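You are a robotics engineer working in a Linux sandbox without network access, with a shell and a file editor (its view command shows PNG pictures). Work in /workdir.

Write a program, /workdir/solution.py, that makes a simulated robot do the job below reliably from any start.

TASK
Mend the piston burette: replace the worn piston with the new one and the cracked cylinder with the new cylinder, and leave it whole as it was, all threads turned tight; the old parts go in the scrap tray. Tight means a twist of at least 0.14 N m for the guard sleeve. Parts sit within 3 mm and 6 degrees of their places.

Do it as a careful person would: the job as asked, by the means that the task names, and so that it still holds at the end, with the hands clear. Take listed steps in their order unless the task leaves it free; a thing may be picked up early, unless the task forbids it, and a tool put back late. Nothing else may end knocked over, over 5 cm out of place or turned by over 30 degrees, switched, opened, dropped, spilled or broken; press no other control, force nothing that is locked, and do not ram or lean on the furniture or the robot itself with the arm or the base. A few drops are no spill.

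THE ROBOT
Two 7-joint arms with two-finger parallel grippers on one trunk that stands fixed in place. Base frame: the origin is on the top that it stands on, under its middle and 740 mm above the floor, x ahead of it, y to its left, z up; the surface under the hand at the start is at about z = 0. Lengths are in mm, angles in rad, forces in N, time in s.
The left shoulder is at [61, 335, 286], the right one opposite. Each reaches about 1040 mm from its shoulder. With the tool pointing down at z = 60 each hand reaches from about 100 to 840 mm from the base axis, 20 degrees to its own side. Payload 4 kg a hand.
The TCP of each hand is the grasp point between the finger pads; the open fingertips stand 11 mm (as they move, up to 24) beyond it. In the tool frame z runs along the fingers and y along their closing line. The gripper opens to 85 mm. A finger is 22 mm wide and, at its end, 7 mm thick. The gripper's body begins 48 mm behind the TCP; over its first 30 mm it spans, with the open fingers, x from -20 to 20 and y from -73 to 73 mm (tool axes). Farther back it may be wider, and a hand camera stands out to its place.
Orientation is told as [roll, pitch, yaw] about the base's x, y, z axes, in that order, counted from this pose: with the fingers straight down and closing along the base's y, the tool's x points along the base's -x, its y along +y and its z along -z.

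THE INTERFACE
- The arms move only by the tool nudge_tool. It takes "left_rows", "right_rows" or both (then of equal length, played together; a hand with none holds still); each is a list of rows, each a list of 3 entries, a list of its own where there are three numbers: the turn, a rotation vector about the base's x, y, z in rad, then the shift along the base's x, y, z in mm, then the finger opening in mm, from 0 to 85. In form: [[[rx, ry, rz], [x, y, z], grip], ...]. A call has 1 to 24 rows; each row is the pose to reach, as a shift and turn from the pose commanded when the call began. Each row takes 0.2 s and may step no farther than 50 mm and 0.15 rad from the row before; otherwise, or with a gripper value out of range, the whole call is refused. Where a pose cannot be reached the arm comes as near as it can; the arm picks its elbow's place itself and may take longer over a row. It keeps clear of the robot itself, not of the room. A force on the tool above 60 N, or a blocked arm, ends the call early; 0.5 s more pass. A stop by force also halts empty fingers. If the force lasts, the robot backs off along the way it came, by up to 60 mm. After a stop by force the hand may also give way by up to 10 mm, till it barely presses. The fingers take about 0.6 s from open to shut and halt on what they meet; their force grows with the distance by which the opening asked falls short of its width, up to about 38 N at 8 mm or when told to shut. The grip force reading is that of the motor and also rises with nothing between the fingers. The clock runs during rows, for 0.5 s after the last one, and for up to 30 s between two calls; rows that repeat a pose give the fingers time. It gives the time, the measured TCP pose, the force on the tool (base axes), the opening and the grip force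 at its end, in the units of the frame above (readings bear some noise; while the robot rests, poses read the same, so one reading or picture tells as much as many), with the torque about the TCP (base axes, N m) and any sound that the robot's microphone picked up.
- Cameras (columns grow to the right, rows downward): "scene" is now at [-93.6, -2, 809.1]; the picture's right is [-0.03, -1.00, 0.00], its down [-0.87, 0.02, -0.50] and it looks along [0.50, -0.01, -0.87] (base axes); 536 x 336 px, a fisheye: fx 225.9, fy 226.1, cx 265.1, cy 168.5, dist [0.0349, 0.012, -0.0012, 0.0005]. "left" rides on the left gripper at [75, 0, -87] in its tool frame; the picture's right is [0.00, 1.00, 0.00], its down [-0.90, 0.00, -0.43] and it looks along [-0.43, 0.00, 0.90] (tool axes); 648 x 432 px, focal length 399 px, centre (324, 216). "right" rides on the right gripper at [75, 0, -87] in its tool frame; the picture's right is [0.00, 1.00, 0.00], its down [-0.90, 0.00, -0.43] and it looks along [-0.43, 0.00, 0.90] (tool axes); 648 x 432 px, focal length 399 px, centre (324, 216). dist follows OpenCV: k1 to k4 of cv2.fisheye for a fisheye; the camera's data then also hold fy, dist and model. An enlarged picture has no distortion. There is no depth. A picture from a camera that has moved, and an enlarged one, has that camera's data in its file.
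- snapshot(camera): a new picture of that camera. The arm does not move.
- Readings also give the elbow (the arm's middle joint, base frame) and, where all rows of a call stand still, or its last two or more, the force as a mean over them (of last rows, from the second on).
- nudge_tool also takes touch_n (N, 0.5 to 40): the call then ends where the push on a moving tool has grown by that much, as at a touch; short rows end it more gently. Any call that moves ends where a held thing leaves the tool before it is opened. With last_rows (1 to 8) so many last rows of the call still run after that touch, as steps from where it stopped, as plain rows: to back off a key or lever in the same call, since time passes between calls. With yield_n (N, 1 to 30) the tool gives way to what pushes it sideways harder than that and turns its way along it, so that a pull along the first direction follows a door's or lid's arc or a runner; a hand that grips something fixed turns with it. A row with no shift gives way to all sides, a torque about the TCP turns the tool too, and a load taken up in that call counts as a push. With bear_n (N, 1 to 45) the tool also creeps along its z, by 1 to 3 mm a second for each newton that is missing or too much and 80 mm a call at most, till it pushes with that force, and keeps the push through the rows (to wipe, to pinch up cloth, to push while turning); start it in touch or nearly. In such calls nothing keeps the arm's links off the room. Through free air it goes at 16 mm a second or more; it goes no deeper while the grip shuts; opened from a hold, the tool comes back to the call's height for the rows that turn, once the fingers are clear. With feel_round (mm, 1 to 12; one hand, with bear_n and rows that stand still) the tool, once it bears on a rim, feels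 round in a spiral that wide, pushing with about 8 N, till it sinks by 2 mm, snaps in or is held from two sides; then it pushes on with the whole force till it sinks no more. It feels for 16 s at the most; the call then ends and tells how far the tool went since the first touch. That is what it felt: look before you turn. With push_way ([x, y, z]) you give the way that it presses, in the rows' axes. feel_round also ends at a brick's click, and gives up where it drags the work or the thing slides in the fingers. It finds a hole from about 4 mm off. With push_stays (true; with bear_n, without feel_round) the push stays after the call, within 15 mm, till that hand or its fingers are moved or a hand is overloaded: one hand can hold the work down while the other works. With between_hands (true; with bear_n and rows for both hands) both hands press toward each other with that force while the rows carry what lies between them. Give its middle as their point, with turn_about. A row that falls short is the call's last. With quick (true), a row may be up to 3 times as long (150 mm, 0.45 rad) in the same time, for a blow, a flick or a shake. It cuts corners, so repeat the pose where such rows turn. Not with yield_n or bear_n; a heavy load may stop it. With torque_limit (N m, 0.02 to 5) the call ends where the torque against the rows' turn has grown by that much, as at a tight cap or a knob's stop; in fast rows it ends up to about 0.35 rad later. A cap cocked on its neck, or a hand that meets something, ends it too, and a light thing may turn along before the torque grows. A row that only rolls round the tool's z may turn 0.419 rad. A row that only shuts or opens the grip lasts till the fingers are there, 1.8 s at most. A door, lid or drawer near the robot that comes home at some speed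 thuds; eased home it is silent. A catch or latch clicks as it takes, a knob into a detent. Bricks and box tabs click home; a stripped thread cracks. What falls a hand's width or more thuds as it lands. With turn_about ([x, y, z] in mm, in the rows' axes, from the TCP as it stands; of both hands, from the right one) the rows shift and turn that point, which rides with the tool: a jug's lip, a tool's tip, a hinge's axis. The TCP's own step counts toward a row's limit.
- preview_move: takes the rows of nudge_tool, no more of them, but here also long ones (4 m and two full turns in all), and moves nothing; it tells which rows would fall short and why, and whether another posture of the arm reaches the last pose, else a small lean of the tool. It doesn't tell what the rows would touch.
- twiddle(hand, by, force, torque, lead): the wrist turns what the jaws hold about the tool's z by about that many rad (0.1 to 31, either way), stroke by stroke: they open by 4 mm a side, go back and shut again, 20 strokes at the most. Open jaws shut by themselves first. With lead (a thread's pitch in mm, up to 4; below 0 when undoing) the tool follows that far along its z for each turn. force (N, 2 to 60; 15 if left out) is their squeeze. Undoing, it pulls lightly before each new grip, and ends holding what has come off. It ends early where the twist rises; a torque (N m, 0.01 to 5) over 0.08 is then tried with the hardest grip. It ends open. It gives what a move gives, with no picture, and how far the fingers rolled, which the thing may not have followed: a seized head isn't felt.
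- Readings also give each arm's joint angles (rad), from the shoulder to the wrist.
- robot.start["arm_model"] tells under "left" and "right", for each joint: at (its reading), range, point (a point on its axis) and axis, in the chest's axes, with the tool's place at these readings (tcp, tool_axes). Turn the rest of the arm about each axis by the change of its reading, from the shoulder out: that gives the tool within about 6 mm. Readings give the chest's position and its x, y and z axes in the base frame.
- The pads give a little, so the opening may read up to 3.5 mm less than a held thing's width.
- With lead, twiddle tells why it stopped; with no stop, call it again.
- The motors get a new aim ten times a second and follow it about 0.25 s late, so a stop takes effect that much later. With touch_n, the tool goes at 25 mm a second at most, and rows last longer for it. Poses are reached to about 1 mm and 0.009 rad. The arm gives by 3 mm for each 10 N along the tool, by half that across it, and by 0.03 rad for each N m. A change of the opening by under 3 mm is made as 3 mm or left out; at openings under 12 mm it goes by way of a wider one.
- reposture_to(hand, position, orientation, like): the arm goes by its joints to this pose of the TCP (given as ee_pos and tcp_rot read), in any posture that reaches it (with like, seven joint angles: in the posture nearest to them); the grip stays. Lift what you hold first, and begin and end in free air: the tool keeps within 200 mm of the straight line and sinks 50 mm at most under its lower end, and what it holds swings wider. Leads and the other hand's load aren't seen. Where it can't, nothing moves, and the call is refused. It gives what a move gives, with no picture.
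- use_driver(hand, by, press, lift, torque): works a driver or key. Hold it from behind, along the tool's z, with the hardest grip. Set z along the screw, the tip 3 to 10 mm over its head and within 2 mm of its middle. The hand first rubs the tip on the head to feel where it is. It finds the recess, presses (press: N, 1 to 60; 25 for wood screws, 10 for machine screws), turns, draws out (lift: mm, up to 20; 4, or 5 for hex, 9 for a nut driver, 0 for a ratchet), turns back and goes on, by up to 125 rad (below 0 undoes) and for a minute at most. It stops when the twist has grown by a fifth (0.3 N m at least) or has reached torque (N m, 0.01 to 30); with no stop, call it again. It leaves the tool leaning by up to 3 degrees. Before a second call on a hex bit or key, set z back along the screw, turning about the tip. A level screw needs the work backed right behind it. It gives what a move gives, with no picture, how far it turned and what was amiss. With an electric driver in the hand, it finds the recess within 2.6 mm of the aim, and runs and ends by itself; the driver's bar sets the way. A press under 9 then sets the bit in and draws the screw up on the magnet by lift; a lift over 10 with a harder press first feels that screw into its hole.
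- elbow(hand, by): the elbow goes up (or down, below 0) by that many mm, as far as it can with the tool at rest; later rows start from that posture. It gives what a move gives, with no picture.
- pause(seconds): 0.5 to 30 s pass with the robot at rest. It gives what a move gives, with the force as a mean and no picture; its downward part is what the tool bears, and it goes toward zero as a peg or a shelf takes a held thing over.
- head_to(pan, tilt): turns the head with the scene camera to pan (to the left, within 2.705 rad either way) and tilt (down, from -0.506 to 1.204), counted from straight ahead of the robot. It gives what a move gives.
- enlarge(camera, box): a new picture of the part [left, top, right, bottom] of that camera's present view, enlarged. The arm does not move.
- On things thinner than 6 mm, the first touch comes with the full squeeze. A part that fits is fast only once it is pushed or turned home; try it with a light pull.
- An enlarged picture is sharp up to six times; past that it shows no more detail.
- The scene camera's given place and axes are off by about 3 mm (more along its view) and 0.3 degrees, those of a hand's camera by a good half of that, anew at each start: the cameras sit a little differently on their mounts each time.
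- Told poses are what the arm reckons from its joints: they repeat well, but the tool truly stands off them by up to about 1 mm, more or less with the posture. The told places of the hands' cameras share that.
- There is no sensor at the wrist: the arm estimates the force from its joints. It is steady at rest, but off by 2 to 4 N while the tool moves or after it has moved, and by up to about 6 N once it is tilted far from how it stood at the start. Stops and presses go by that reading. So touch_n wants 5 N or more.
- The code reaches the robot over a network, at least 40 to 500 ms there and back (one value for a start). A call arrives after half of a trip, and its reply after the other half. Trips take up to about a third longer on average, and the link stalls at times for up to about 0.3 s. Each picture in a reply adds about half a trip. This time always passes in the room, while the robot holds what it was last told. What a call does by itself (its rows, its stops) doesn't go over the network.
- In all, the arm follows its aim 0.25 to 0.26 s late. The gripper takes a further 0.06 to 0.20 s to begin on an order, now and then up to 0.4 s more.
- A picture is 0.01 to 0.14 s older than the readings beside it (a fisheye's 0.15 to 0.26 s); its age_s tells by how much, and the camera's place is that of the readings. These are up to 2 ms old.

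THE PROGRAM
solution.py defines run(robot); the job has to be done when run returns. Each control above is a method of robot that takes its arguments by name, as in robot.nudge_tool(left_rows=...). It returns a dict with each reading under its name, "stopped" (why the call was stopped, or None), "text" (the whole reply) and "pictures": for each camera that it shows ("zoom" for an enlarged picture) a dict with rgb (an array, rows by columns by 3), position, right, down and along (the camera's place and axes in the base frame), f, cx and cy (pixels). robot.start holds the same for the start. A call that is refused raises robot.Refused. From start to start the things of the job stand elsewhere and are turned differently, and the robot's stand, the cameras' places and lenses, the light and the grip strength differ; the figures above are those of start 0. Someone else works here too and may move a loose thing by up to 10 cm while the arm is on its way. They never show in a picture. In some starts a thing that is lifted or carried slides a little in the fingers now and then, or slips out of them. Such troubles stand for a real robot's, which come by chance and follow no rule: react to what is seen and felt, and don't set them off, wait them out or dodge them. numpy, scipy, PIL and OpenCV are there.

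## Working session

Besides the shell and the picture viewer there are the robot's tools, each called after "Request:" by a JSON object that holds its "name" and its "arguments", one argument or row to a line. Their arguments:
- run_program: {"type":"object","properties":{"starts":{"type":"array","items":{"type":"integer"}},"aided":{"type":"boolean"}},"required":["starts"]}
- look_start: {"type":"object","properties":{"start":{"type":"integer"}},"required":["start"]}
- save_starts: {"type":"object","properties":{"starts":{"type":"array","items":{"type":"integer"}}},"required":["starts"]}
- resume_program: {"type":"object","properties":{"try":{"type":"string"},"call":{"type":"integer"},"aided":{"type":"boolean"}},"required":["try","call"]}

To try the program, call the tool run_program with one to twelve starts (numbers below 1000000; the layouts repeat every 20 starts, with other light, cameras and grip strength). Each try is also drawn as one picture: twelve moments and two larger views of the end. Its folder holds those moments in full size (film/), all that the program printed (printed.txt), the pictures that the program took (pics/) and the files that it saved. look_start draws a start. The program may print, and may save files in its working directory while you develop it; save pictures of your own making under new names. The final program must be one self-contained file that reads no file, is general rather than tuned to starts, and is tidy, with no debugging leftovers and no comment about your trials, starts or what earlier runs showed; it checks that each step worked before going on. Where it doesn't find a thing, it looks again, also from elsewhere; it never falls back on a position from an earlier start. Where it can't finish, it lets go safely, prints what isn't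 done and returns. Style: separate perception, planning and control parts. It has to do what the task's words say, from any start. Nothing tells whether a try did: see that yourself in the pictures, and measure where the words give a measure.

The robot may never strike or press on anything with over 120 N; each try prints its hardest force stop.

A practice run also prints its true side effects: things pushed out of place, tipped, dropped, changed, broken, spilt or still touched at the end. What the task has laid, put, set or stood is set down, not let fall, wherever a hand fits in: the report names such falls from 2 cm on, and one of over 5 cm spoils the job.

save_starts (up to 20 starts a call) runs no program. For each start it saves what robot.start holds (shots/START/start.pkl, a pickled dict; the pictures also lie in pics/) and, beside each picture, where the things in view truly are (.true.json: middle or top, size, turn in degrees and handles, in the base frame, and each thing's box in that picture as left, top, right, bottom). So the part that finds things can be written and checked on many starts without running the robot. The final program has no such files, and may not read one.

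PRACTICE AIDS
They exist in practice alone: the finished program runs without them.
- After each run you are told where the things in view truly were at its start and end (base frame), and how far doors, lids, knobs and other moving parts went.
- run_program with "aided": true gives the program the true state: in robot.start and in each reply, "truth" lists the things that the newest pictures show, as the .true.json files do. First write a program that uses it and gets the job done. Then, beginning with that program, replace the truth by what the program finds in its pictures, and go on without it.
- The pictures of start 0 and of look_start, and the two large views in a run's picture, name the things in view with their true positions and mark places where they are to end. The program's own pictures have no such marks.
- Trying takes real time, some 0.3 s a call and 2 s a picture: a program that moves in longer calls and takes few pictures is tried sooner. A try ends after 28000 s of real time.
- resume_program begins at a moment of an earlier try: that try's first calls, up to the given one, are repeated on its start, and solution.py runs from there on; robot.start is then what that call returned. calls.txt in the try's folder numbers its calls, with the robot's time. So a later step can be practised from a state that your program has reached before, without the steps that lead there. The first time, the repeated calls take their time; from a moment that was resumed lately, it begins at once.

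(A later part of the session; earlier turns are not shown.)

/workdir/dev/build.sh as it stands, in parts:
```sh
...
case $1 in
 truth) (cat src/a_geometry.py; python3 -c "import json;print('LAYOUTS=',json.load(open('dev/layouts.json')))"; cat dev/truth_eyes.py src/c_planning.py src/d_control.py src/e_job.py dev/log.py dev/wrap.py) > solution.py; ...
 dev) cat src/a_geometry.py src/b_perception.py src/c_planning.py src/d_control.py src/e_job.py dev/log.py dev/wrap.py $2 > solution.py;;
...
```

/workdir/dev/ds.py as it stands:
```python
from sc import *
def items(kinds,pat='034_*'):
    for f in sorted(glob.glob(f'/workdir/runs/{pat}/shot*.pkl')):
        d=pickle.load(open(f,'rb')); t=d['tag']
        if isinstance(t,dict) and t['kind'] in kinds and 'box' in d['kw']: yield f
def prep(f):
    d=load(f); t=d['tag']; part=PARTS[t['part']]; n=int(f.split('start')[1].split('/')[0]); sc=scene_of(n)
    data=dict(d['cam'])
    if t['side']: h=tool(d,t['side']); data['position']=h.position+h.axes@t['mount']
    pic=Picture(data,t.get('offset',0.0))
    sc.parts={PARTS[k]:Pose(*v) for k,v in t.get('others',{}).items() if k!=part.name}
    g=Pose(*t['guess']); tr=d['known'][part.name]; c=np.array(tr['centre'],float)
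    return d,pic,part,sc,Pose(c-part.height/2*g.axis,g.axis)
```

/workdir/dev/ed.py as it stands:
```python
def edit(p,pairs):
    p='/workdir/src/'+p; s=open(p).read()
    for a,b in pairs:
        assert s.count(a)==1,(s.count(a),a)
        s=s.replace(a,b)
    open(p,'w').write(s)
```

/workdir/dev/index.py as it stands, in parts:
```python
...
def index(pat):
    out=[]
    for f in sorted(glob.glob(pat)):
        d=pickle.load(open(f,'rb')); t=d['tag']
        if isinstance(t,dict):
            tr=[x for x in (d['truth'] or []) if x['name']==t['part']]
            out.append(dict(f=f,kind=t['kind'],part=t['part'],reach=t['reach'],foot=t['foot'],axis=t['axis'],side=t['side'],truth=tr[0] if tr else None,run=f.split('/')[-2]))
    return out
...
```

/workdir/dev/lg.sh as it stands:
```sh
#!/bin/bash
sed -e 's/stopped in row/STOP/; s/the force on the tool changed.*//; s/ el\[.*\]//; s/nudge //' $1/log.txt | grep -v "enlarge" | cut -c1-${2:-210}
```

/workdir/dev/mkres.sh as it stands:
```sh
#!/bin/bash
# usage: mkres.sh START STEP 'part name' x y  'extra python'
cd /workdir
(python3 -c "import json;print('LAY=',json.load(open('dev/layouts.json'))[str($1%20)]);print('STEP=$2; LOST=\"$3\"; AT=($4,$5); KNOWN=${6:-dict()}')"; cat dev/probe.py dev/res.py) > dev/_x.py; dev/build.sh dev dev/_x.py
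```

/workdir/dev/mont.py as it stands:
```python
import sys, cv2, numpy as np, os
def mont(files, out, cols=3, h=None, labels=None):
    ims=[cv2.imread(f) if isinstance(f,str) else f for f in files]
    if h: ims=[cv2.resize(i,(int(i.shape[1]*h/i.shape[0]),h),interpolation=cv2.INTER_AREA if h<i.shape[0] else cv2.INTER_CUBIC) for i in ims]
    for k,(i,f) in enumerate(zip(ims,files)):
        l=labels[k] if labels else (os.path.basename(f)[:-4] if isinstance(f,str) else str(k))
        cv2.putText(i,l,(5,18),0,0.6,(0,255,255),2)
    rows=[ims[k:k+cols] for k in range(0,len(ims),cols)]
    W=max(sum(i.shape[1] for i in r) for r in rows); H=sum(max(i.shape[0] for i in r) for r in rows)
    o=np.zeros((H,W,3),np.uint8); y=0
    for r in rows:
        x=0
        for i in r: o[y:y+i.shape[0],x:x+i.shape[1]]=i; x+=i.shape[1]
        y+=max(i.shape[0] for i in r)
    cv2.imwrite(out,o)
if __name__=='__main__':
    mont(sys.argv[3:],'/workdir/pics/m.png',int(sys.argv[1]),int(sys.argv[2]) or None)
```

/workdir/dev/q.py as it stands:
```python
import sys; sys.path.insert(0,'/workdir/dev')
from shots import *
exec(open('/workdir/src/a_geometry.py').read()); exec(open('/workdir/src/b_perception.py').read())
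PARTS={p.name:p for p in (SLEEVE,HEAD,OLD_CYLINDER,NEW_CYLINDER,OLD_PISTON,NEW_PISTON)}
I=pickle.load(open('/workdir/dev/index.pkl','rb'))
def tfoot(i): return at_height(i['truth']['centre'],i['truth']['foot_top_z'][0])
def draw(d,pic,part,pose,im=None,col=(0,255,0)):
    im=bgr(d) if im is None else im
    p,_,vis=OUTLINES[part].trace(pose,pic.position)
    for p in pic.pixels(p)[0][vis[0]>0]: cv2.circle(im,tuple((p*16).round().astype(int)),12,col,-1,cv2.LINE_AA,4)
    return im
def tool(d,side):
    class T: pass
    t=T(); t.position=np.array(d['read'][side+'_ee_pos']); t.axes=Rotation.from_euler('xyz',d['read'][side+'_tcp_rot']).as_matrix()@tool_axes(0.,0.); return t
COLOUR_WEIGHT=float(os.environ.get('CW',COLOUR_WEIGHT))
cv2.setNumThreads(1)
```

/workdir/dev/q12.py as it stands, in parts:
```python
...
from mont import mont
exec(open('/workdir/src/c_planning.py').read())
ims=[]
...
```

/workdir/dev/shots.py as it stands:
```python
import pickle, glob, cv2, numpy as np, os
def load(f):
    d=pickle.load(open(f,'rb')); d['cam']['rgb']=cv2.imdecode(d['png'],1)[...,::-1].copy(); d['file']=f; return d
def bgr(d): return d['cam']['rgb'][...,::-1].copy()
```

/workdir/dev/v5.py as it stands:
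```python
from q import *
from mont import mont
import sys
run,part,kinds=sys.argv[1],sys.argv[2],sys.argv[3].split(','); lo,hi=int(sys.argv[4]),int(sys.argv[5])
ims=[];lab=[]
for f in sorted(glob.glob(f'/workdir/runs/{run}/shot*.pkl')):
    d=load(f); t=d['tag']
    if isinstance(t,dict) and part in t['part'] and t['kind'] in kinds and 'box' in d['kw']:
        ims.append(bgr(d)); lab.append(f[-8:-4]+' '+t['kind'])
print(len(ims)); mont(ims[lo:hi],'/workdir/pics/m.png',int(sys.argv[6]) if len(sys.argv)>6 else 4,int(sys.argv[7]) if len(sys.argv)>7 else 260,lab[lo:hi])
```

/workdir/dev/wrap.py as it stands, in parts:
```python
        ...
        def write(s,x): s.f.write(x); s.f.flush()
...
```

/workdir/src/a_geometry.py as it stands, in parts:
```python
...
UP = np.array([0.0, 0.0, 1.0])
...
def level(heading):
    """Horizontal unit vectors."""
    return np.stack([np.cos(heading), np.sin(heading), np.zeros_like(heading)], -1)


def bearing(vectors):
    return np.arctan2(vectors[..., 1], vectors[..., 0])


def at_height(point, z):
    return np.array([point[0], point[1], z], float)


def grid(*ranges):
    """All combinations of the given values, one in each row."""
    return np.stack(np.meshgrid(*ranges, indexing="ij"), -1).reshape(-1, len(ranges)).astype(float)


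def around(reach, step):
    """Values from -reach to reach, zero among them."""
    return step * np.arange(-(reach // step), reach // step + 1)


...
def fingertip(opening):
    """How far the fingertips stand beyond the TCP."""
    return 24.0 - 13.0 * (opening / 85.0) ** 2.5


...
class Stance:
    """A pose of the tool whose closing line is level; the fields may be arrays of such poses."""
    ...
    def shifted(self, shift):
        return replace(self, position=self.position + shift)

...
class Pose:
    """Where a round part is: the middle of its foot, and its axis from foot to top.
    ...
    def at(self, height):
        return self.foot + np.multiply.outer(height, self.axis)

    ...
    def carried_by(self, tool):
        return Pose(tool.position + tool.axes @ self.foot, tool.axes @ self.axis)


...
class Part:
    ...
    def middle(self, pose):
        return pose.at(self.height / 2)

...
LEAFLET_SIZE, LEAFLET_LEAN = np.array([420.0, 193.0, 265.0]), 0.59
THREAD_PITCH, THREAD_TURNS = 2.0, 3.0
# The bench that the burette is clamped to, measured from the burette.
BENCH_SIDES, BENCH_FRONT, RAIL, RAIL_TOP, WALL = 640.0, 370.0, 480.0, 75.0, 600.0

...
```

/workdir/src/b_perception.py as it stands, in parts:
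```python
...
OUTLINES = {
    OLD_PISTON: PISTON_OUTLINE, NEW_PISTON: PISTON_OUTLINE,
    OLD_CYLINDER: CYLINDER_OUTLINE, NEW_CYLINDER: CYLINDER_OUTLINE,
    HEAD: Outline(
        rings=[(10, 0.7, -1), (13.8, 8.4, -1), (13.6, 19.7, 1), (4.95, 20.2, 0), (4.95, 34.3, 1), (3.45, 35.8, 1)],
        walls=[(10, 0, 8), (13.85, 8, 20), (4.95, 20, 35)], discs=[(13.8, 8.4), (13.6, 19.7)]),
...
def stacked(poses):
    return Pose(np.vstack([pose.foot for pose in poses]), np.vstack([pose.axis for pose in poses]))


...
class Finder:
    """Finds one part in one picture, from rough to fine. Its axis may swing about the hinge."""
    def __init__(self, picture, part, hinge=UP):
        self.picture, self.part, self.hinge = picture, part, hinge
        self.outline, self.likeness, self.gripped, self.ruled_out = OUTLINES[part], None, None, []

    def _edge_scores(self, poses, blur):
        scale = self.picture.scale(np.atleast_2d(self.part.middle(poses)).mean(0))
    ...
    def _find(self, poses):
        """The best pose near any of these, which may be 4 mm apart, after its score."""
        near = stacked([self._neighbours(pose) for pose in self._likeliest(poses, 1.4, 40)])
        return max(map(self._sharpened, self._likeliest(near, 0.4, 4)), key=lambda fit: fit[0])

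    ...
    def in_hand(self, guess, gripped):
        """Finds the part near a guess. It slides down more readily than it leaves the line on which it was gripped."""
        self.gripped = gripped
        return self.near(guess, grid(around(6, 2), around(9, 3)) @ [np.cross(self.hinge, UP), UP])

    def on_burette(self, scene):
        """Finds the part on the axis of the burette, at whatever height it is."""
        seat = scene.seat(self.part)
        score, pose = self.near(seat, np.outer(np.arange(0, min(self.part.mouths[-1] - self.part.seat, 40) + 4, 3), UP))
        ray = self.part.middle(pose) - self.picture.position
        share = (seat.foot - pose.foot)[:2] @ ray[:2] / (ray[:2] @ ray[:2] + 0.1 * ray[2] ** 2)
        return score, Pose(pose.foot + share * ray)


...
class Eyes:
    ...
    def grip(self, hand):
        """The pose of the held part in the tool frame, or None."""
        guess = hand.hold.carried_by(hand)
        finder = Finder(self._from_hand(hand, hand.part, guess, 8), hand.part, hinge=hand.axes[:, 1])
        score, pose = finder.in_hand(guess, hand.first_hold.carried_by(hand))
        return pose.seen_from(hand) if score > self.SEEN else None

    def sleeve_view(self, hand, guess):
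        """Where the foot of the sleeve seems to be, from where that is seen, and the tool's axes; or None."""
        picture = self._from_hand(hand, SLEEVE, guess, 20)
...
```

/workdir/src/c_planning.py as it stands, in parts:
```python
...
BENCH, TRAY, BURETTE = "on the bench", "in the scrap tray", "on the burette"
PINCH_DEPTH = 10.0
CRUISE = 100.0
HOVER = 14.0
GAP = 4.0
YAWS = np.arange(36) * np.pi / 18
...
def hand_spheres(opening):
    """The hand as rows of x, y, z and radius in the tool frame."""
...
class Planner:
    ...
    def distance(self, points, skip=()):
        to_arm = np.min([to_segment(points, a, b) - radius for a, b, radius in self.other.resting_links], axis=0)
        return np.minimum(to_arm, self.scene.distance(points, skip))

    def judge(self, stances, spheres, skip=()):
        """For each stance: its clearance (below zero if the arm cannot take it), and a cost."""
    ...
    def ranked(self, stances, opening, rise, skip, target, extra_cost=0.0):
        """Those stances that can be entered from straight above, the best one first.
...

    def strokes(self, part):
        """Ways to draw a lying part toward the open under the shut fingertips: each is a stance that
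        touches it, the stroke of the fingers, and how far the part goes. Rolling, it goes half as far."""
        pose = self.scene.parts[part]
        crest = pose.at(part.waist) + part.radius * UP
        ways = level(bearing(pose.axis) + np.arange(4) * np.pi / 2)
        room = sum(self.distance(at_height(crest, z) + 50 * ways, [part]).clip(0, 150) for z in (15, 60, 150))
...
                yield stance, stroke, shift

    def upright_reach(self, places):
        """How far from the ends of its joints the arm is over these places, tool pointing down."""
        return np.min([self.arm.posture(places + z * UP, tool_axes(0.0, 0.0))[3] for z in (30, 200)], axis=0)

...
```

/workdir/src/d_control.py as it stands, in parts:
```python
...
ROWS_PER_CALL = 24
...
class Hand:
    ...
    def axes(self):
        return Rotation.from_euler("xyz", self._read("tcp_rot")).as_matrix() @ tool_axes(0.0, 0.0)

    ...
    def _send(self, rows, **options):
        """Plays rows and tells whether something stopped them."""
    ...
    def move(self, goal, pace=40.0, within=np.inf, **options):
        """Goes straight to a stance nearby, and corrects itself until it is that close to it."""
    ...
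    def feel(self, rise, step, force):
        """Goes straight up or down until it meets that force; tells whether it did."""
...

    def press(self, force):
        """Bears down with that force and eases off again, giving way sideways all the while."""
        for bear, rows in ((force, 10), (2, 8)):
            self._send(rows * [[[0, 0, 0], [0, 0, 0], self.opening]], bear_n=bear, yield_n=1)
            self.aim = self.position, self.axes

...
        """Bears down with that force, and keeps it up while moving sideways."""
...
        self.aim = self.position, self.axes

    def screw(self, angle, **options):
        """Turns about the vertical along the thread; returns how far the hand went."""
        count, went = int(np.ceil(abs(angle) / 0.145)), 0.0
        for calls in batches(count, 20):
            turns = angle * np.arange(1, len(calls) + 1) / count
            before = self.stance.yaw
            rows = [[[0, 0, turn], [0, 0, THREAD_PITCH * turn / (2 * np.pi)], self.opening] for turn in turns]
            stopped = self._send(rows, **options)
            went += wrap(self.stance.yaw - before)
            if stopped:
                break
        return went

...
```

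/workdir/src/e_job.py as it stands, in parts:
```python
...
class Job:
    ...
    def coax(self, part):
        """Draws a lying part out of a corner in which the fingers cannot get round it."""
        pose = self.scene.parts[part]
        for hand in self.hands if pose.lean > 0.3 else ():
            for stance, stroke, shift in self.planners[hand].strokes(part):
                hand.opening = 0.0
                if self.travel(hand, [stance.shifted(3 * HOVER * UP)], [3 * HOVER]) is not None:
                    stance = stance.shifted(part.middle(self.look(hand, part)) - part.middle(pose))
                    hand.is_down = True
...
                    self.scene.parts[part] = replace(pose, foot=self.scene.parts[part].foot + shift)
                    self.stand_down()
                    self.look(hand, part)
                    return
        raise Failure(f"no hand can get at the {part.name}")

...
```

```bash
cd /workdir; dev/lg.sh runs/038_start64 200 | head -70
```

```text
  #1 snapshot left
  #2 snapshot right
  #3 head_ r0 {'pan': 0.0, 'tilt': 1.15} t437.2 [539.6, -330.4, 600.3] [0.002, 0.899, 3.142] F[1.0, 1.4, 1.1] Mz-0.07 w85.2 g0.1 j7 0.007
  #4 snapshot scene
{'worn piston': [834.0, -33.0, 4.0], 'new piston': [550.0, -42.0, 61.0], 'cracked cylinder': [763.0, -50.0, 4.0], 'valve head': [370.0, 38.0, 0.0], 'guard sleeve': [569.0, -221.0, 0.0]}
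  #6 r21  t442.4 [555.2, 32.7, 185.8] [-0.002, 0.007, -2.442] F[1.0, -0.2, 0.1] Mz0.03 w85.2 g0.0 j7 -0.035
  EYE spot new cylinder 0.82 [556.9  35.7  13. ] [ 1.   -0.02  0.  ] err [1.9 3.7 0.1] tilt 90 [0.66, 0.82]
  #10 r6  t448.5 [556.2, 27.6, 91.6] [-0.004, -0.004, -2.969] F[1.0, -0.9, 1.0] Mz0.11 w0.0 g34.4 j7 -0.506
  EYE sight new cylinder 0.68 [558.4  33.8  13. ] [ 1.   -0.02  0.  ] err [3.4 1.8 0.1] tilt 90 [0.68, 0.66]
  #12 r6 {'touch_n': 15} t452.3 [559.0, 27.0, 57.4] [-0.005, -0.002, -2.967] F[0.7, 2.1, 2.3] Mz0.08 w0.0 g34.3 j7 -0.503
  #13 r1 {'touch_n': 15} t453.1 [558.9, 27.0, 57.1] [-0.002, 0.002, -2.969] F[1.6, 2.0, 2.0] Mz0.06 w0.0 g35.0 j7 -0.506
  #14 r1 {'touch_n': 15} t453.9 [558.8, 27.0, 56.9] [0.002, 0.007, -2.967] F[1.1, 3.4, 2.2] Mz0.09 w0.0 g34.4 j7 -0.51
  #15 r1 {'touch_n': 15} t454.7 [558.7, 27.0, 56.9] [-0.002, 0.002, -2.967] F[2.4, 3.6, 2.4] Mz0.11 w0.0 g34.6 j7 -0.504
  #16 r12 {'touch_n': 5} t456.1 [557.9, 27.2, 53.7] [0.0, -0.001, -2.967] F[1.9, 3.0, -0.5] Mz0.15 w0.0 g34.4 j7 -0.506 STOP 4 (right hand): 
  #17 r12  t459.1 [558.5, 56.8, 54.3] [0.0, -0.001, -2.967] F[1.1, -0.8, 0.1] Mz-0.06 w0.0 g34.4 j7 -0.538
  #18 r4  t460.5 [558.1, 55.1, 100.0] [0.0, -0.001, -2.967] F[0.5, 0.6, -0.4] Mz-0.22 w0.0 g34.2 j7 -0.531
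  EYE sight new cylinder 0.76 [558.2  33.8  13. ] [ 1.   -0.02  0.  ] err [3.2 1.8 0.1] tilt 90 [0.76, 0.71]
  #21 r2  t464.4 [559.1, 33.0, 93.3] [-0.001, -0.002, -3.14] F[0.1, 0.6, 0.7] Mz0.0 w0.0 g34.7 j7 -0.658
  EYE sight new cylinder 0.63 [558.5  33.4  13. ] [ 1.   -0.01  0.  ] err [3.5 1.4 0. ] tilt 90 [0.63, 0.61]
  #23 r6 {'touch_n': 15} t468.1 [558.9, 32.4, 55.9] [0.0, -0.003, -3.138] F[1.6, -0.2, 0.9] Mz0.17 w0.0 g33.9 j7 -0.656
  #24 r1 {'touch_n': 15} t468.9 [559.0, 32.5, 56.4] [0.0, -0.003, -3.138] F[1.5, -0.3, 0.8] Mz0.17 w0.0 g35.1 j7 -0.656
  #25 r1 {'touch_n': 15} t469.8 [557.6, 33.5, 56.2] [0.0, -0.003, -3.138] F[1.0, -0.5, -0.5] Mz0.07 w0.0 g34.4 j7 -0.66
  #26 r12 {'touch_n': 5} t472.4 [558.3, 34.1, 49.3] [0.0, -0.003, -3.138] F[-0.2, -0.6, 1.0] Mz0.02 w0.0 g34.3 j7 -0.66 STOP 10 (right hand): 
  #27 r13  t475.6 [590.4, 32.6, 49.2] [0.0, 0.005, 3.136] F[0.8, 0.4, 0.7] Mz0.08 w0.0 g34.8 j7 -0.634
  #28 r4  t477.0 [590.7, 32.5, 94.4] [0.0, 0.005, 3.136] F[1.2, -0.7, -0.2] Mz-0.05 w0.0 g34.0 j7 -0.632
  EYE sight new cylinder 0.21 NONE truth [558.0, 30.0, 13.0] [0.21, 0.21]
Trying again: the new cylinder is not where it was.
  #31 r8  t480.8 [590.2, 32.5, 185.3] [-0.002, 0.005, -2.447] F[-0.2, -1.2, -0.6] Mz-0.11 w0.0 g34.9 j7 0.019
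  #32 r2  t482.4 [590.2, 32.5, 185.0] [-0.002, 0.005, -2.447] F[0.0, -1.2, -0.8] Mz-0.1 w85.2 g0.1 j7 0.019
  EYE spot new cylinder 0.87 [560.5  33.6  13. ] [ 1.   -0.02  0.  ] err [2.5 3.6 0.1] tilt 90 [0.66, 0.87]
  #36 r10  t489.0 [560.3, 33.5, 91.6] [0.002, -0.002, 3.14] F[1.0, 0.5, 1.7] Mz0.01 w0.0 g32.7 j7 -0.654
  EYE sight new cylinder 0.64 [561.5  32.   13.1] [ 1.   -0.02  0.  ] err [3.5 2.  0.1] tilt 90 [0.64, 0.63]
  #38 r6 {'touch_n': 15} t492.4 [561.0, 31.9, 55.6] [0.002, -0.002, 3.141] F[0.1, 0.5, 0.2] Mz-0.02 w0.0 g33.1 j7 -0.651
  #39 r12 {'touch_n': 5} t495.3 [561.6, 32.0, 49.1] [0.002, 0.0, 3.141] F[1.6, 0.2, 0.9] Mz0.09 w0.0 g32.4 j7 -0.651 STOP 11 (right hand): 
  #40 r12  t498.3 [593.4, 31.0, 49.2] [0.002, -0.002, 3.14] F[-0.4, 0.1, 0.8] Mz0.06 w0.0 g33.3 j7 -0.618
  #41 r4  t499.7 [593.2, 31.0, 94.7] [0.0, 0.0, 3.141] F[0.3, 0.7, 0.3] Mz-0.12 w0.0 g32.6 j7 -0.616
  EYE sight new cylinder 0.19 NONE truth [560.0, 31.0, 13.0] [0.19, 0.19]
Trying again: the new cylinder is not where it was.
  #44 r8  t503.4 [593.9, 31.5, 184.8] [0.0, 0.003, -2.444] F[-0.1, -0.5, 0.1] Mz-0.02 w0.0 g32.5 j7 0.033
  #45 r2  t505.1 [593.9, 31.1, 184.7] [0.0, 0.003, -2.444] F[0.1, -0.1, 0.2] Mz-0.01 w84.8 g0.0 j7 0.033
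  EYE spot new cylinder 0.87 [562.3  33.7  13. ] [ 1.   -0.02  0.  ] err [2.3 2.7 0.1] tilt 90 [0.66, 0.87]
  #49 r10  t512.0 [562.0, 33.0, 91.6] [-0.003, 0.002, -3.14] F[1.1, 0.9, 1.1] Mz0.02 w0.0 g22.8 j7 -0.642
  EYE sight new cylinder 0.65 [563.   31.9  13. ] [ 1.   -0.02  0.  ] err [3.  0.9 0.1] tilt 90 [0.65, 0.64]
  #51 r6 {'touch_n': 15} t515.6 [562.9, 31.9, 55.3] [-0.003, 0.002, -3.138] F[1.1, -0.9, -0.2] Mz0.1 w0.0 g22.7 j7 -0.641
  #52 r12 {'touch_n': 5} t518.4 [563.0, 31.8, 49.2] [-0.002, 0.002, -3.138] F[0.4, -0.6, 1.8] Mz0.02 w0.0 g33.3 j7 -0.641 STOP 11 (right hand): 
  #53 r13  t521.6 [594.8, 31.3, 49.1] [-0.002, 0.002, -3.138] F[0.2, 0.7, 0.6] Mz-0.06 w0.0 g32.6 j7 -0.607
  #54 r4  t523.0 [594.6, 31.3, 94.5] [-0.003, 0.004, -3.138] F[0.9, -0.7, -1.1] Mz-0.16 w0.0 g22.5 j7 -0.606
  EYE sight new cylinder 0.18 NONE truth [561.0, 31.0, 13.0] [0.18, 0.19]
Trying again: the new cylinder is not where it was.
  #57 r8  t526.3 [594.8, 31.2, 184.5] [0.004, 0.0, -2.447] F[0.6, 0.5, 0.9] Mz-0.1 w0.0 g23.0 j7 0.033
  #58 r2  t528.1 [595.0, 31.1, 184.9] [0.004, 0.002, -2.447] F[0.5, 0.1, 1.0] Mz-0.08 w84.8 g0.1 j7 0.033
  EYE spot new cylinder 0.86 [563.3  33.7  13. ] [ 1.   -0.02  0.  ] err [2.3 2.7 0.1] tilt 90 [0.66, 0.86]
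  #62 r10  t534.2 [563.4, 33.9, 92.0] [0.004, -0.002, 3.137] F[-0.1, 0.8, -0.6] Mz0.05 w0.0 g34.2 j7 -0.646
  EYE sight new cylinder 0.65 [564.2  32.2  13. ] [ 1.   -0.02  0.  ] err [3.2 1.2 0.1] tilt 90 [0.65, 0.63]
  #64 r6 {'touch_n': 15} t537.7 [564.1, 31.8, 55.9] [0.004, -0.002, 3.137] F[0.8, -0.4, 0.1] Mz0.06 w0.0 g34.8 j7 -0.642
  #65 r12 {'touch_n': 5} t540.6 [564.3, 32.3, 49.1] [0.004, -0.002, 3.137] F[0.6, -0.7, 0.8] Mz0.0 w0.0 g32.8 j7 -0.642 STOP 11 (right hand): 
  #66 r13  t543.8 [596.4, 31.7, 49.0] [-0.005, -0.002, 3.136] F[-0.7, -1.2, 0.0] Mz0.0 w0.0 g34.5 j7 -0.606
  #67 r4  t545.2 [596.2, 31.6, 94.5] [-0.005, -0.002, 3.136] F[0.8, -0.4, -0.3] Mz-0.1 w0.0 g34.5 j7 -0.606
  EYE sight new cylinder 0.26 NONE truth [565.0, 31.0, 13.0] [0.26, 0.24]
Trying again: the new cylinder is not where it was.
  #70 r8  t548.9 [596.3, 31.2, 185.3] [0.0, 0.005, -2.438] F[-0.4, 0.0, -0.1] Mz-0.21 w0.0 g34.6 j7 0.047
  #71 r2  t550.7 [596.3, 31.3, 184.8] [0.0, 0.005, -2.438] F[-0.5, -0.1, -0.1] Mz-0.21 w85.2 g0.1 j7 0.047
  EYE spot new cylinder 0.84 [566.9  34.   13. ] [ 1.   -0.01  0.  ] err [1.9 3.  0. ] tilt 90 [0.64, 0.84]
  #75 r10  t557.3 [566.6, 25.7, 91.0] [-0.002, 0.0, 3.141] F[0.0, -0.3, 0.4] Mz0.16 w0.0 g32.5 j7 -0.621
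  EYE sight new cylinder 0.62 [568.1  32.5  13. ] [ 1.   -0.01  0.  ] err [3.1 1.5 0. ] tilt 90 [0.62, 0.61]
  #77 r6 {'touch_n': 15} t560.9 [567.8, 26.3, 56.2] [-0.003, 0.002, -3.142] F[1.0, 2.3, 2.3] Mz0.2 w0.0 g31.9 j7 -0.62
  #78 r1 {'touch_n': 15} t561.7 [567.8, 26.3, 56.2] [-0.005, 0.002, -3.142] F[1.4, 3.4, 1.4] Mz0.22 w0.0 g32.3 j7 -0.618
  #79 r1 {'touch_n': 15} t562.5 [567.7, 26.3, 56.1] [-0.002, 0.004, -3.14] F[1.8, 4.6, 1.0] Mz0.21 w0.0 g32.4 j7 -0.62
  #80 r1 {'touch_n': 15} t563.3 [567.7, 26.3, 56.1] [-0.002, 0.004, -3.14] F[1.8, 4.8, 0.9] Mz0.21 w0.0 g32.3 j7 -0.62
  #81 r12 {'touch_n': 5} t564.8 [567.8, 26.4, 54.6] [-0.002, 0.004, -3.14] F[0.3, 0.7, -0.3] Mz0.21 w0.0 g32.3 j7 -0.621 STOP 4 (right hand): 
```

```bash
cd /workdir; python3 - <<'E'
import sys,re; sys.path.insert(0,'dev')
from ed import edit
s=open('src/c_planning.py').read(); a=s.index('    def strokes(self'); b=s.index('    def upright_reach')
s=s[:a]+'''    def strokes(self, part):
        """Ways to draw a lying part toward the open under the shut fingertips: each is a stance that
        touches it, the stroke of the fingers, and how far the part goes. Rolling, it goes half as far."""
        pose = self.scene.parts[part]
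        crest = pose.at(part.waist) + part.radius * UP
        ways = level(bearing(pose.axis) + np.arange(4) * np.pi / 2)
        room = sum(self.distance(at_height(crest, z) + 50 * ways, [part]).clip(0, 150) for z in (15, 60, 150))
        for number, lead in product(np.argsort(-room)[:2], (7, 0, -3)):
            way, rolls = ways[number], number % 2
            stroke, shift = np.outer([2 * (lead + 10), lead + 10] if rolls else [40, 40], way)
            stances = Stance(np.tile(crest - lead * way + fingertip(0) * UP, (len(YAWS), 1)), YAWS, 0 * YAWS)
            gaps = [self.judge(stances.shifted(ahead), hand_spheres(0), [part])[0] for ahead in (-3 * way, stroke)]
            cost = np.where(np.min(gaps, axis=0) > GAP, 20 * (level(YAWS + np.pi / 2) @ way) ** 2, np.inf)
            for stance in self.ranked(stances, 0, 3 * HOVER, [part], crest, cost)[:9:3]:
                yield stance, stroke, shift

'''+s[b:]
s=s.replace("STROKE = 32.0\n","")
open('src/c_planning.py','w').write(s)
edit('e_job.py',[("""                    hand.move(stance.shifted(6 * UP), pace=10, within=1.0, touch_n=15)
                    hand.feel(-12, 1.0, 5)
                    hand.move(hand.stance.shifted(stroke), pace=4)
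""","""                    hand.move(stance.shifted(2 * UP), pace=10, touch_n=15)
                    hand.wipe(stroke, 10)
""")])
edit('d_control.py',[("""    def screw(self""","""    def wipe(self, stroke, force):
        \"\"\"Bears down with that force, and keeps it up while moving sideways.\"\"\"
        shares = np.r_[np.zeros(4), np.linspace(0, 1, ROWS_PER_CALL - 4)]
        self._send([[[0, 0, 0], (share * stroke).tolist(), self.opening] for share in shares], bear_n=force)
        self.aim = self.position, self.axes

    def screw(self""")])
E
dev/mkres.sh 64 8 'new cylinder' 555 32
```

```text
1823 solution.py
```

Request:
{"name": "resume_program", "arguments": {
  "try": "036_start64",
  "call": 220,
  "aided": true
}}

```text
start 64: the program ran to its end; ended at 615 s after 99 calls; force stops 0; side effects: none; picture: runs/039_start64/film.png
truly, at the start (base frame, mm): new cylinder middle [567.0, 61.0, 35.0], turned -18.0 degrees; valve head middle [550.0, -42.0, 125.0], turned 0.0 degrees; guard sleeve middle [550.0, -42.0, 92.0], turned 0.0 degrees; scrap top [800.0, -32.0, 4.0], turned 0.0 degrees; burette leaflet middle [470.0, 262.0, 133.0], turned 2.0 degrees
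truly, at the end (base frame, mm): new piston middle [550.0, -43.0, 74.0], turned -171.0 degrees; new cylinder middle [550.0, -43.0, 80.0], turned -113.0 degrees; guard sleeve middle [569.0, -221.0, 45.0], turned -137.0 degrees; worn piston middle [834.0, -33.0, 17.0], turned -82.0 degrees; cracked cylinder middle [763.0, -50.0, 39.0], turned 110.0 degrees; scrap top [800.0, -32.0, 4.0], turned 0.0 degrees
Trying again: the new cylinder is not where it was.
OK cpu 22
```

```bash
cd /workdir; dev/lg.sh $(ls -d runs/*_start64 | tail -1) 170 | sed -n 6,60p
```

```text
  #6 r21  t442.3 [555.0, 32.3, 185.7] [0.004, 0.002, -2.447] F[1.0, -0.6, 0.0] Mz-0.02 w85.2 g0.0 j7 -0.04
  EYE spot new cylinder 0.81 [557.8  35.   13. ] [ 1.   -0.02  0.  ] err [2.8 3.  0.1] tilt 90 [0.68, 0.81]
  #10 r10  t448.9 [557.8, 35.3, 92.0] [-0.007, 0.003, -1.569] F[0.0, 0.3, 0.3] Mz0.08 w0.0 g34.4 j7 0.728
  EYE sight new cylinder 0.94 [554.5  35.4  13. ] [ 1.   -0.02  0.  ] err [-0.5  3.4  0. ] tilt 90 [0.94, 0.87]
  #12 r7 {'touch_n': 15} t452.4 [555.2, 35.2, 52.4] [-0.007, 0.003, -1.571] F[0.6, -0.3, 0.5] Mz0.15 w0.0 g34.3 j7 0.71
  #13 r24 {'bear_n': 10} t457.8 [556.1, 57.7, 48.2] [0.002, 0.002, -1.569] F[-0.3, 1.1, 9.2] Mz0.05 w0.0 g32.4 j7 0.693
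  #14 r4  t459.2 [554.9, 55.7, 86.4] [-0.004, -0.002, -1.569] F[0.7, -0.6, -1.1] Mz0.02 w0.0 g34.6 j7 0.707
Trying again: the right hand fell short.
  #15 r4  t460.6 [554.8, 55.3, 131.5] [-0.002, 0.0, -1.571] F[0.7, 0.1, -0.2] Mz-0.27 w0.0 g34.7 j7 0.721
  #17 r2  t462.9 [554.6, 37.8, 92.1] [0.0, 0.0, -1.571] F[0.6, 0.1, 0.4] Mz0.02 w0.0 g34.7 j7 0.719
  EYE sight new cylinder 0.84 [555.7  42.   13. ] [ 1.   -0.02  0.  ] err [-0.3  3.   0.1] tilt 90 [0.84, 0.85]
  #19 r7 {'touch_n': 15} t466.7 [555.4, 35.1, 51.9] [-0.002, 0.0, -1.571] F[0.4, -0.4, 0.9] Mz0.3 w0.0 g35.1 j7 0.712
  #20 r24 {'bear_n': 10} t472.2 [556.9, 70.8, 48.2] [0.005, 0.002, -1.569] F[-0.9, 1.0, 11.2] Mz-0.04 w0.0 g32.9 j7 0.689
  #21 r4  t473.6 [556.3, 69.0, 86.3] [0.0, 0.002, -1.571] F[0.9, -1.2, -0.2] Mz-0.07 w0.0 g34.4 j7 0.703
Trying again: the right hand fell short.
  #22 r4  t475.0 [556.1, 69.1, 131.2] [0.0, 0.0, -1.569] F[0.2, 1.1, -0.2] Mz-0.04 w0.0 g34.0 j7 0.719
  #24 r2  t477.2 [556.0, 51.0, 91.1] [-0.002, 0.0, -1.571] F[2.0, -0.3, 1.4] Mz0.0 w0.0 g33.8 j7 0.717
  EYE sight new cylinder 0.83 [556.3  61.6  13. ] [ 1.   -0.02  0.  ] err [0.3 3.6 0. ] tilt 90 [0.83, 0.8]
  #26 r6 {'touch_n': 15} t480.9 [556.1, 54.5, 52.3] [-0.002, 0.0, -1.571] F[0.1, -1.1, -0.1] Mz0.2 w0.0 g34.4 j7 0.705
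  #27 r24 {'bear_n': 10} t486.4 [557.2, 91.0, 48.1] [0.005, 0.004, -1.569] F[1.0, 0.9, 9.1] Mz0.03 w0.0 g32.7 j7 0.686
  #28 r4  t487.8 [556.8, 88.6, 86.7] [-0.006, 0.004, -1.571] F[0.6, -0.5, -0.2] Mz-0.04 w0.0 g34.6 j7 0.703
Trying again: the right hand fell short.
  #29 r4  t489.3 [556.5, 89.3, 131.6] [-0.006, 0.004, -1.569] F[0.3, 0.0, -0.4] Mz-0.07 w0.0 g34.7 j7 0.716
  #31 r18  t494.1 [534.1, 78.8, 73.2] [-0.002, -0.262, -0.02] F[1.4, 1.0, 0.7] Mz-0.04 w42.5 g0.1 j7 1.785
  EYE sight new cylinder 0.71 [554.1  72.5  13. ] [-1.    0.01  0.  ] err [-2.9  0.5  0.1] tilt 90 [0.71, 0.72]
  #33 r1  t496.2 [531.5, 72.7, 72.9] [0.0, -0.262, -0.01] F[1.3, 0.0, -0.1] Mz-0.02 w42.5 g0.0 j7 1.785
  #34 r7 {'touch_n': 15} t498.9 [531.2, 73.1, 28.1] [-0.002, -0.262, -0.01] F[0.5, -0.5, 1.1] Mz0.23 w42.5 g0.1 j7 1.731
  #35 r2  t500.6 [531.2, 73.1, 28.2] [-0.002, -0.262, -0.01] F[0.4, -0.2, 1.0] Mz0.23 w26.0 g38.0 j7 1.73
  #36 r4  t502.0 [531.4, 72.5, 72.2] [-0.002, -0.262, -0.01] F[0.1, 1.0, -1.4] Mz-0.25 w26.0 g39.1 j7 1.785
  EYE grip new cylinder 0.24 NONE truth [554.0, 72.0, 36.0] 
  #39 r15  t506.6 [592.5, -18.6, 158.6] [0.0, 0.423, -0.611] F[-0.1, -0.4, -0.3] Mz-0.02 w26.0 g38.8 j7 1.951
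  #40 r15  t510.2 [672.7, -137.2, 105.4] [-0.009, 1.307, -1.409] F[1.5, 3.0, 1.9] Mz0.15 w26.0 g38.2 j7 1.922
  EYE grip new cylinder 0.19 NONE truth [666.0, -101.0, 83.0] 
  #42 r6 {'touch_n': 15} t513.3 [672.5, -136.8, 65.2] [-0.016, 1.305, -1.414] F[2.1, 4.0, -0.6] Mz0.32 w26.0 g38.2 j7 1.963
  #43 r12 {'touch_n': 8} t516.5 [673.0, -137.9, 56.6] [-0.017, 1.311, -1.414] F[0.5, 3.1, 1.6] Mz0.22 w26.0 g38.1 j7 1.972 STOP 12 (right hand): 
  #44 r2  t518.0 [672.9, -136.5, 56.3] [-0.017, 1.311, -1.412] F[0.4, 2.9, 0.6] Mz0.21 w41.5 g0.0 j7 1.972
  #45 r4  t519.4 [672.2, -136.0, 103.0] [0.017, 1.307, -1.379] F[1.5, 3.7, -1.0] Mz-0.01 w41.5 g0.1 j7 1.934
  EYE sight new cylinder 0.14 NONE truth [669.0, -115.0, 13.0] [0.14, 0.15]
Trying again: the new cylinder is not where it was.
  #48 r22  t525.1 [670.4, -122.0, 185.1] [-0.002, -0.002, -2.789] F[1.9, -0.1, -0.1] Mz0.0 w41.5 g0.0 j7 0.08
  #49 r2  t526.6 [670.3, -121.9, 184.7] [-0.002, -0.003, -2.789] F[1.8, 0.2, -0.2] Mz0.0 w85.2 g0.1 j7 0.082
  EYE spot new cylinder 0.65 [ 671.9 -112.5   13. ] [-0.17  0.99  0.  ] err [2.9 2.5 0.1] tilt 90 [0.54, 0.65]
  #53 r18  t534.3 [668.1, -89.5, 73.2] [0.0, -0.264, -1.403] F[-0.9, 0.3, 0.0] Mz0.1 w41.5 g0.0 j7 1.182
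  EYE sight new cylinder 0.72 [ 668.3 -110.7   13. ] [-0.16  0.99  0.  ] err [-0.7  4.3  0. ] tilt 90 [0.72, 0.73]
  #55 r1  t536.5 [663.8, -87.6, 72.5] [0.0, -0.262, -1.401] F[0.9, 0.6, 0.1] Mz-0.02 w41.5 g0.0 j7 1.175
  #56 r7 {'touch_n': 15} t539.1 [664.2, -88.0, 27.0] [0.0, -0.262, -1.403] F[0.2, 0.4, 0.6] Mz0.1 w41.5 g0.1 j7 1.154
  #57 r2  t541.0 [664.8, -88.3, 27.4] [0.0, -0.264, -1.403] F[-0.2, 0.2, 0.1] Mz0.05 w26.0 g33.7 j7 1.155
  #58 r4  t542.5 [665.0, -88.4, 73.1] [-0.002, -0.262, -1.403] F[0.0, -0.5, 0.2] Mz-0.02 w26.0 g34.2 j7 1.175
  EYE grip new cylinder 0.73 [ 668.7 -111.    59. ] [-0.17  0.99  0.01] err [-0.3  4.   1. ] tilt 90 moved [-0.3 -0.1 -0. ] [-0.   -0.   -0.01] 
  #61 r24  t548.9 [708.0, -255.6, 104.8] [0.011, 1.297, -1.738] F[1.1, 3.0, -1.0] Mz-0.04 w25.5 g33.9 j7 2.119
  EYE grip new cylinder 0.82 [ 710.3 -241.1   80.9] [-0.  0.  1.] err [-0.7  1.9  0.9] tilt 180 moved [-0.5 -0.4  1.1] [-0. -0. -0.] 
  #63 r6 {'touch_n': 15} t552.1 [707.1, -256.8, 66.4] [0.007, 1.298, -1.742] F[1.7, 3.2, -0.5] Mz0.17 w25.5 g33.3 j7 2.168
  #64 r13 {'touch_n': 8} t555.1 [707.0, -256.9, 59.8] [0.003, 1.304, -1.742] F[1.9, 4.2, 1.6] Mz0.29 w25.5 g33.3 j7 2.173 STOP 12 (right hand): 
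  #65 r2  t556.4 [706.9, -256.9, 59.8] [0.009, 1.295, -1.737] F[2.0, 4.0, 0.4] Mz0.26 w42.5 g0.0 j7 2.171
  #66 r4  t557.8 [707.5, -256.8, 107.3] [-0.007, 1.286, -1.754] F[1.4, 3.6, 0.1] Mz-0.12 w42.5 g0.0 j7 2.115
```

```bash
cd /workdir/dev; python3 v5.py 039_start64 "new cylinder" sight,grip 3 9 3 300; python3 - <<'E'
from shots import *
for n in (32,37,41,46):
    try: d=load(f'/workdir/runs/039_start64/shot{n:04d}.pkl'); print(n,[t for t in d['truth'] if t['name']=='new cylinder'])
    except Exception as e: print(n,e)
E
```

```text
15
32 [{'name': 'new cylinder', 'centre': [557.0, 72.0, 13.0], 'size': [26.0, 26.0, 70.0], 'yaw': -91.0, 'tilt': 90, 'foot_top_z': [-5.0, 31.0]}]
37 [{'name': 'new cylinder', 'centre': [554.0, 72.0, 36.0], 'size': [26.0, 26.0, 70.0], 'yaw': -136.0, 'tilt': 53, 'foot_top_z': [0.0, 71.0]}]
41 [{'name': 'new cylinder', 'centre': [666.0, -101.0, 83.0], 'size': [26.0, 26.0, 70.0], 'yaw': 136.0, 'tilt': 37, 'foot_top_z': [45.0, 122.0]}]
46 [{'name': 'new cylinder', 'centre': [669.0, -115.0, 13.0], 'size': [26.0, 26.0, 70.0], 'yaw': -170.0, 'tilt': 90, 'foot_top_z': [-5.0, 31.0]}]
```

View /workdir/pics/m.png

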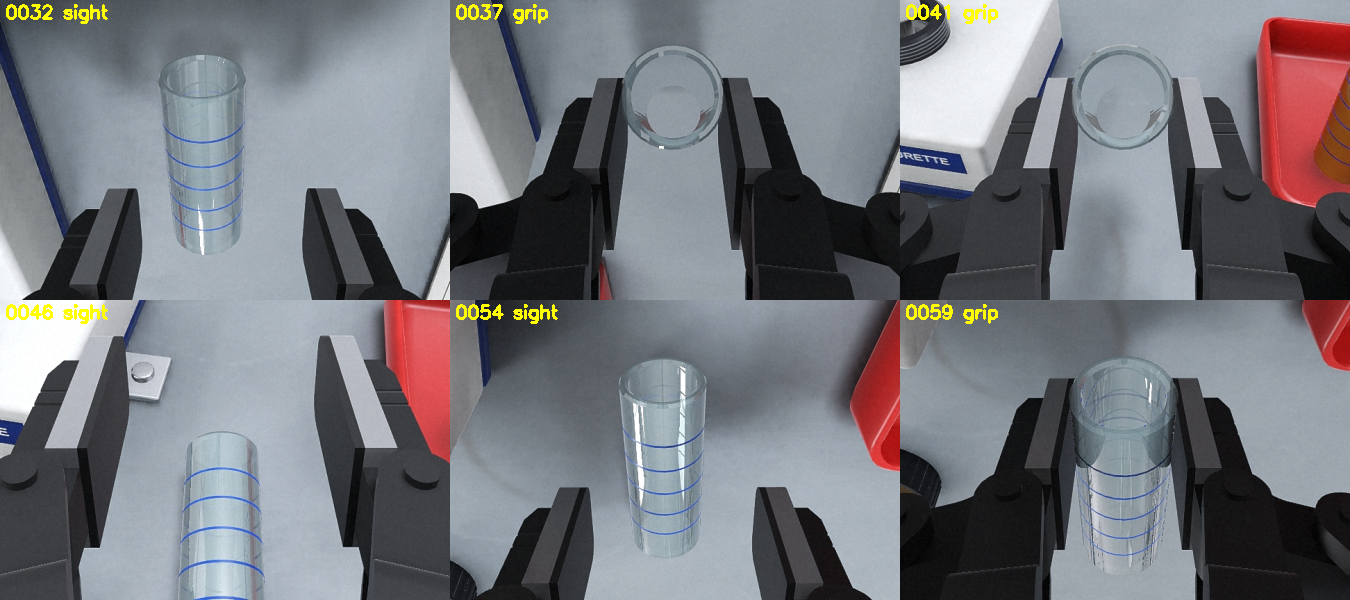

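```bash
cd /workdir; python3 - <<'E'
import sys,re; sys.path.insert(0,'dev')
from ed import edit
s=open('src/d_control.py').read(); a=s.index('    def press(self'); b=s.index('    def screw')
s=s[:a]+'''    def _bear(self, force, shifts, **options):
        self._send([[[0, 0, 0], shift, self.opening] for shift in shifts.tolist()], bear_n=force, **options)
        self.aim = self.position, self.axes

    def press(self, force):
        """Bears down with that force and eases off again, giving way sideways all the while."""
        self._bear(force, np.zeros((10, 3)), yield_n=1)
        self._bear(2, np.zeros((8, 3)), yield_n=1)

    def wipe(self, stroke, force):
        """Bears down with that force, keeps it up while moving sideways, and eases off again."""
        self._bear(force, np.outer(np.linspace(-0.2, 1, ROWS_PER_CALL).clip(0), stroke))
        self._bear(2, np.zeros((8, 3)))

'''+s[b:]
open('src/d_control.py','w').write(s)
edit('b_perception.py',[("""    def on_burette(self, scene):
        \"\"\"Finds""","""    def swung(self, guess, pivot):
        \"\"\"Finds the part turned from the guess by any angle about the hinge.\"\"\"
        turns = Rotation.from_rotvec(np.outer(around(1.6, 0.08), self.hinge))
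        self.gripped = None
        return self._find(stacked([Pose(pivot + shift + turns.apply(guess.foot - pivot), turns.apply(guess.axis))
                                   for shift in grid(around(6, 3), around(6, 3)) @ self._plane]))

    def on_burette(self, scene):
        \"\"\"Finds"""),
("grid(around(6, 2), around(9, 3)) @ [np.cross(self.hinge, UP), UP])","grid(around(6, 2), around(9, 3)) @ self._plane)"),
("self.gripped, self.ruled_out = OUTLINES[part], None, None, []\n","self.gripped, self.ruled_out = OUTLINES[part], None, None, []\n        self._plane = np.array([np.cross(hinge, UP), UP])\n"),
("""        score, pose = finder.in_hand(guess, hand.first_hold.carried_by(hand))
""","""        score, pose = finder.in_hand(guess, hand.first_hold.carried_by(hand))
        if score < self.FOUND:
            swung = finder.swung(guess, hand.position + PINCH_DEPTH * hand.axes[:, 2])
            score, pose = swung if swung[0] > max(score + 0.1, self.FOUND) else (score, pose)
""")])
edit('c_planning.py',[("PINCH_DEPTH = 10.0\n","")])
edit('a_geometry.py',[("THREAD_PITCH, THREAD_TURNS = 2.0, 3.0\n","THREAD_PITCH, THREAD_TURNS = 2.0, 3.0\nPINCH_DEPTH = 10.0\n")])
E
cd dev; cat > q21.py <<'E'
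from ds import *
for n in (37,41,59):
    d,pic,part,sc,p=prep(f'/workdir/runs/039_start64/shot{n:04d}.pkl'); h=tool(d,'right'); g=Pose(*d['tag']['guess'])
    s,q=Finder(pic,part,h.axes[:,1]).swung(g,h.position+10*h.axes[:,2]); print(round(s,2),part.middle(q).round(),np.degrees(q.lean).round(),[(t['centre'],t['tilt']) for t in d['truth'] if t['name']==part.name])
E
python3 q21.py; cd ..; dev/mkres.sh 60 9 'valve head' 665 227
```

```text
0.91 [552.  72.  34.] 53.0 [([554.0, 72.0, 36.0], 53)]
0.93 [ 666. -101.   84.] 36.0 [([666.0, -101.0, 83.0], 37)]
0.71 [ 669. -114.   57.] 90.0 [([669.0, -115.0, 58.0], 90)]
1836 solution.py
```

Request:
{"name": "resume_program", "arguments": {
  "try": "036_start60",
  "call": 356,
  "aided": true
}}

```text
start 60: the program ran to its end; ended at 1031 s after 93 calls; force stops 0; side effects: pb old cylinder was dropped, not set down; picture: runs/040_start60/film.png
truly, at the start (base frame, mm): new cylinder middle [246.0, 267.0, 35.0], turned 38.0 degrees; guard sleeve middle [208.0, 0.0, 92.0], turned -90.0 degrees; scrap top [218.0, -250.0, 4.0], turned -90.0 degrees; burette leaflet middle [455.0, -45.0, 133.0], turned -90.0 degrees; scrap tray middle [218.0, -250.0, 14.0], turned -90.0 degrees
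truly, at the end (base frame, mm): new cylinder middle [216.0, -9.0, 84.0], turned -15.0 degrees; valve head middle [26.0, -197.0, 14.0], turned -150.0 degrees; guard sleeve middle [87.0, -120.0, 45.0], turned 137.0 degrees; cracked cylinder middle [218.0, -218.0, 39.0], turned -94.0 degrees; scrap top [218.0, -253.0, 4.0], turned -89.0 degrees
Trying again: the valve head is not where it was.
Stopped no hand can get at the valve head cpu 99
```

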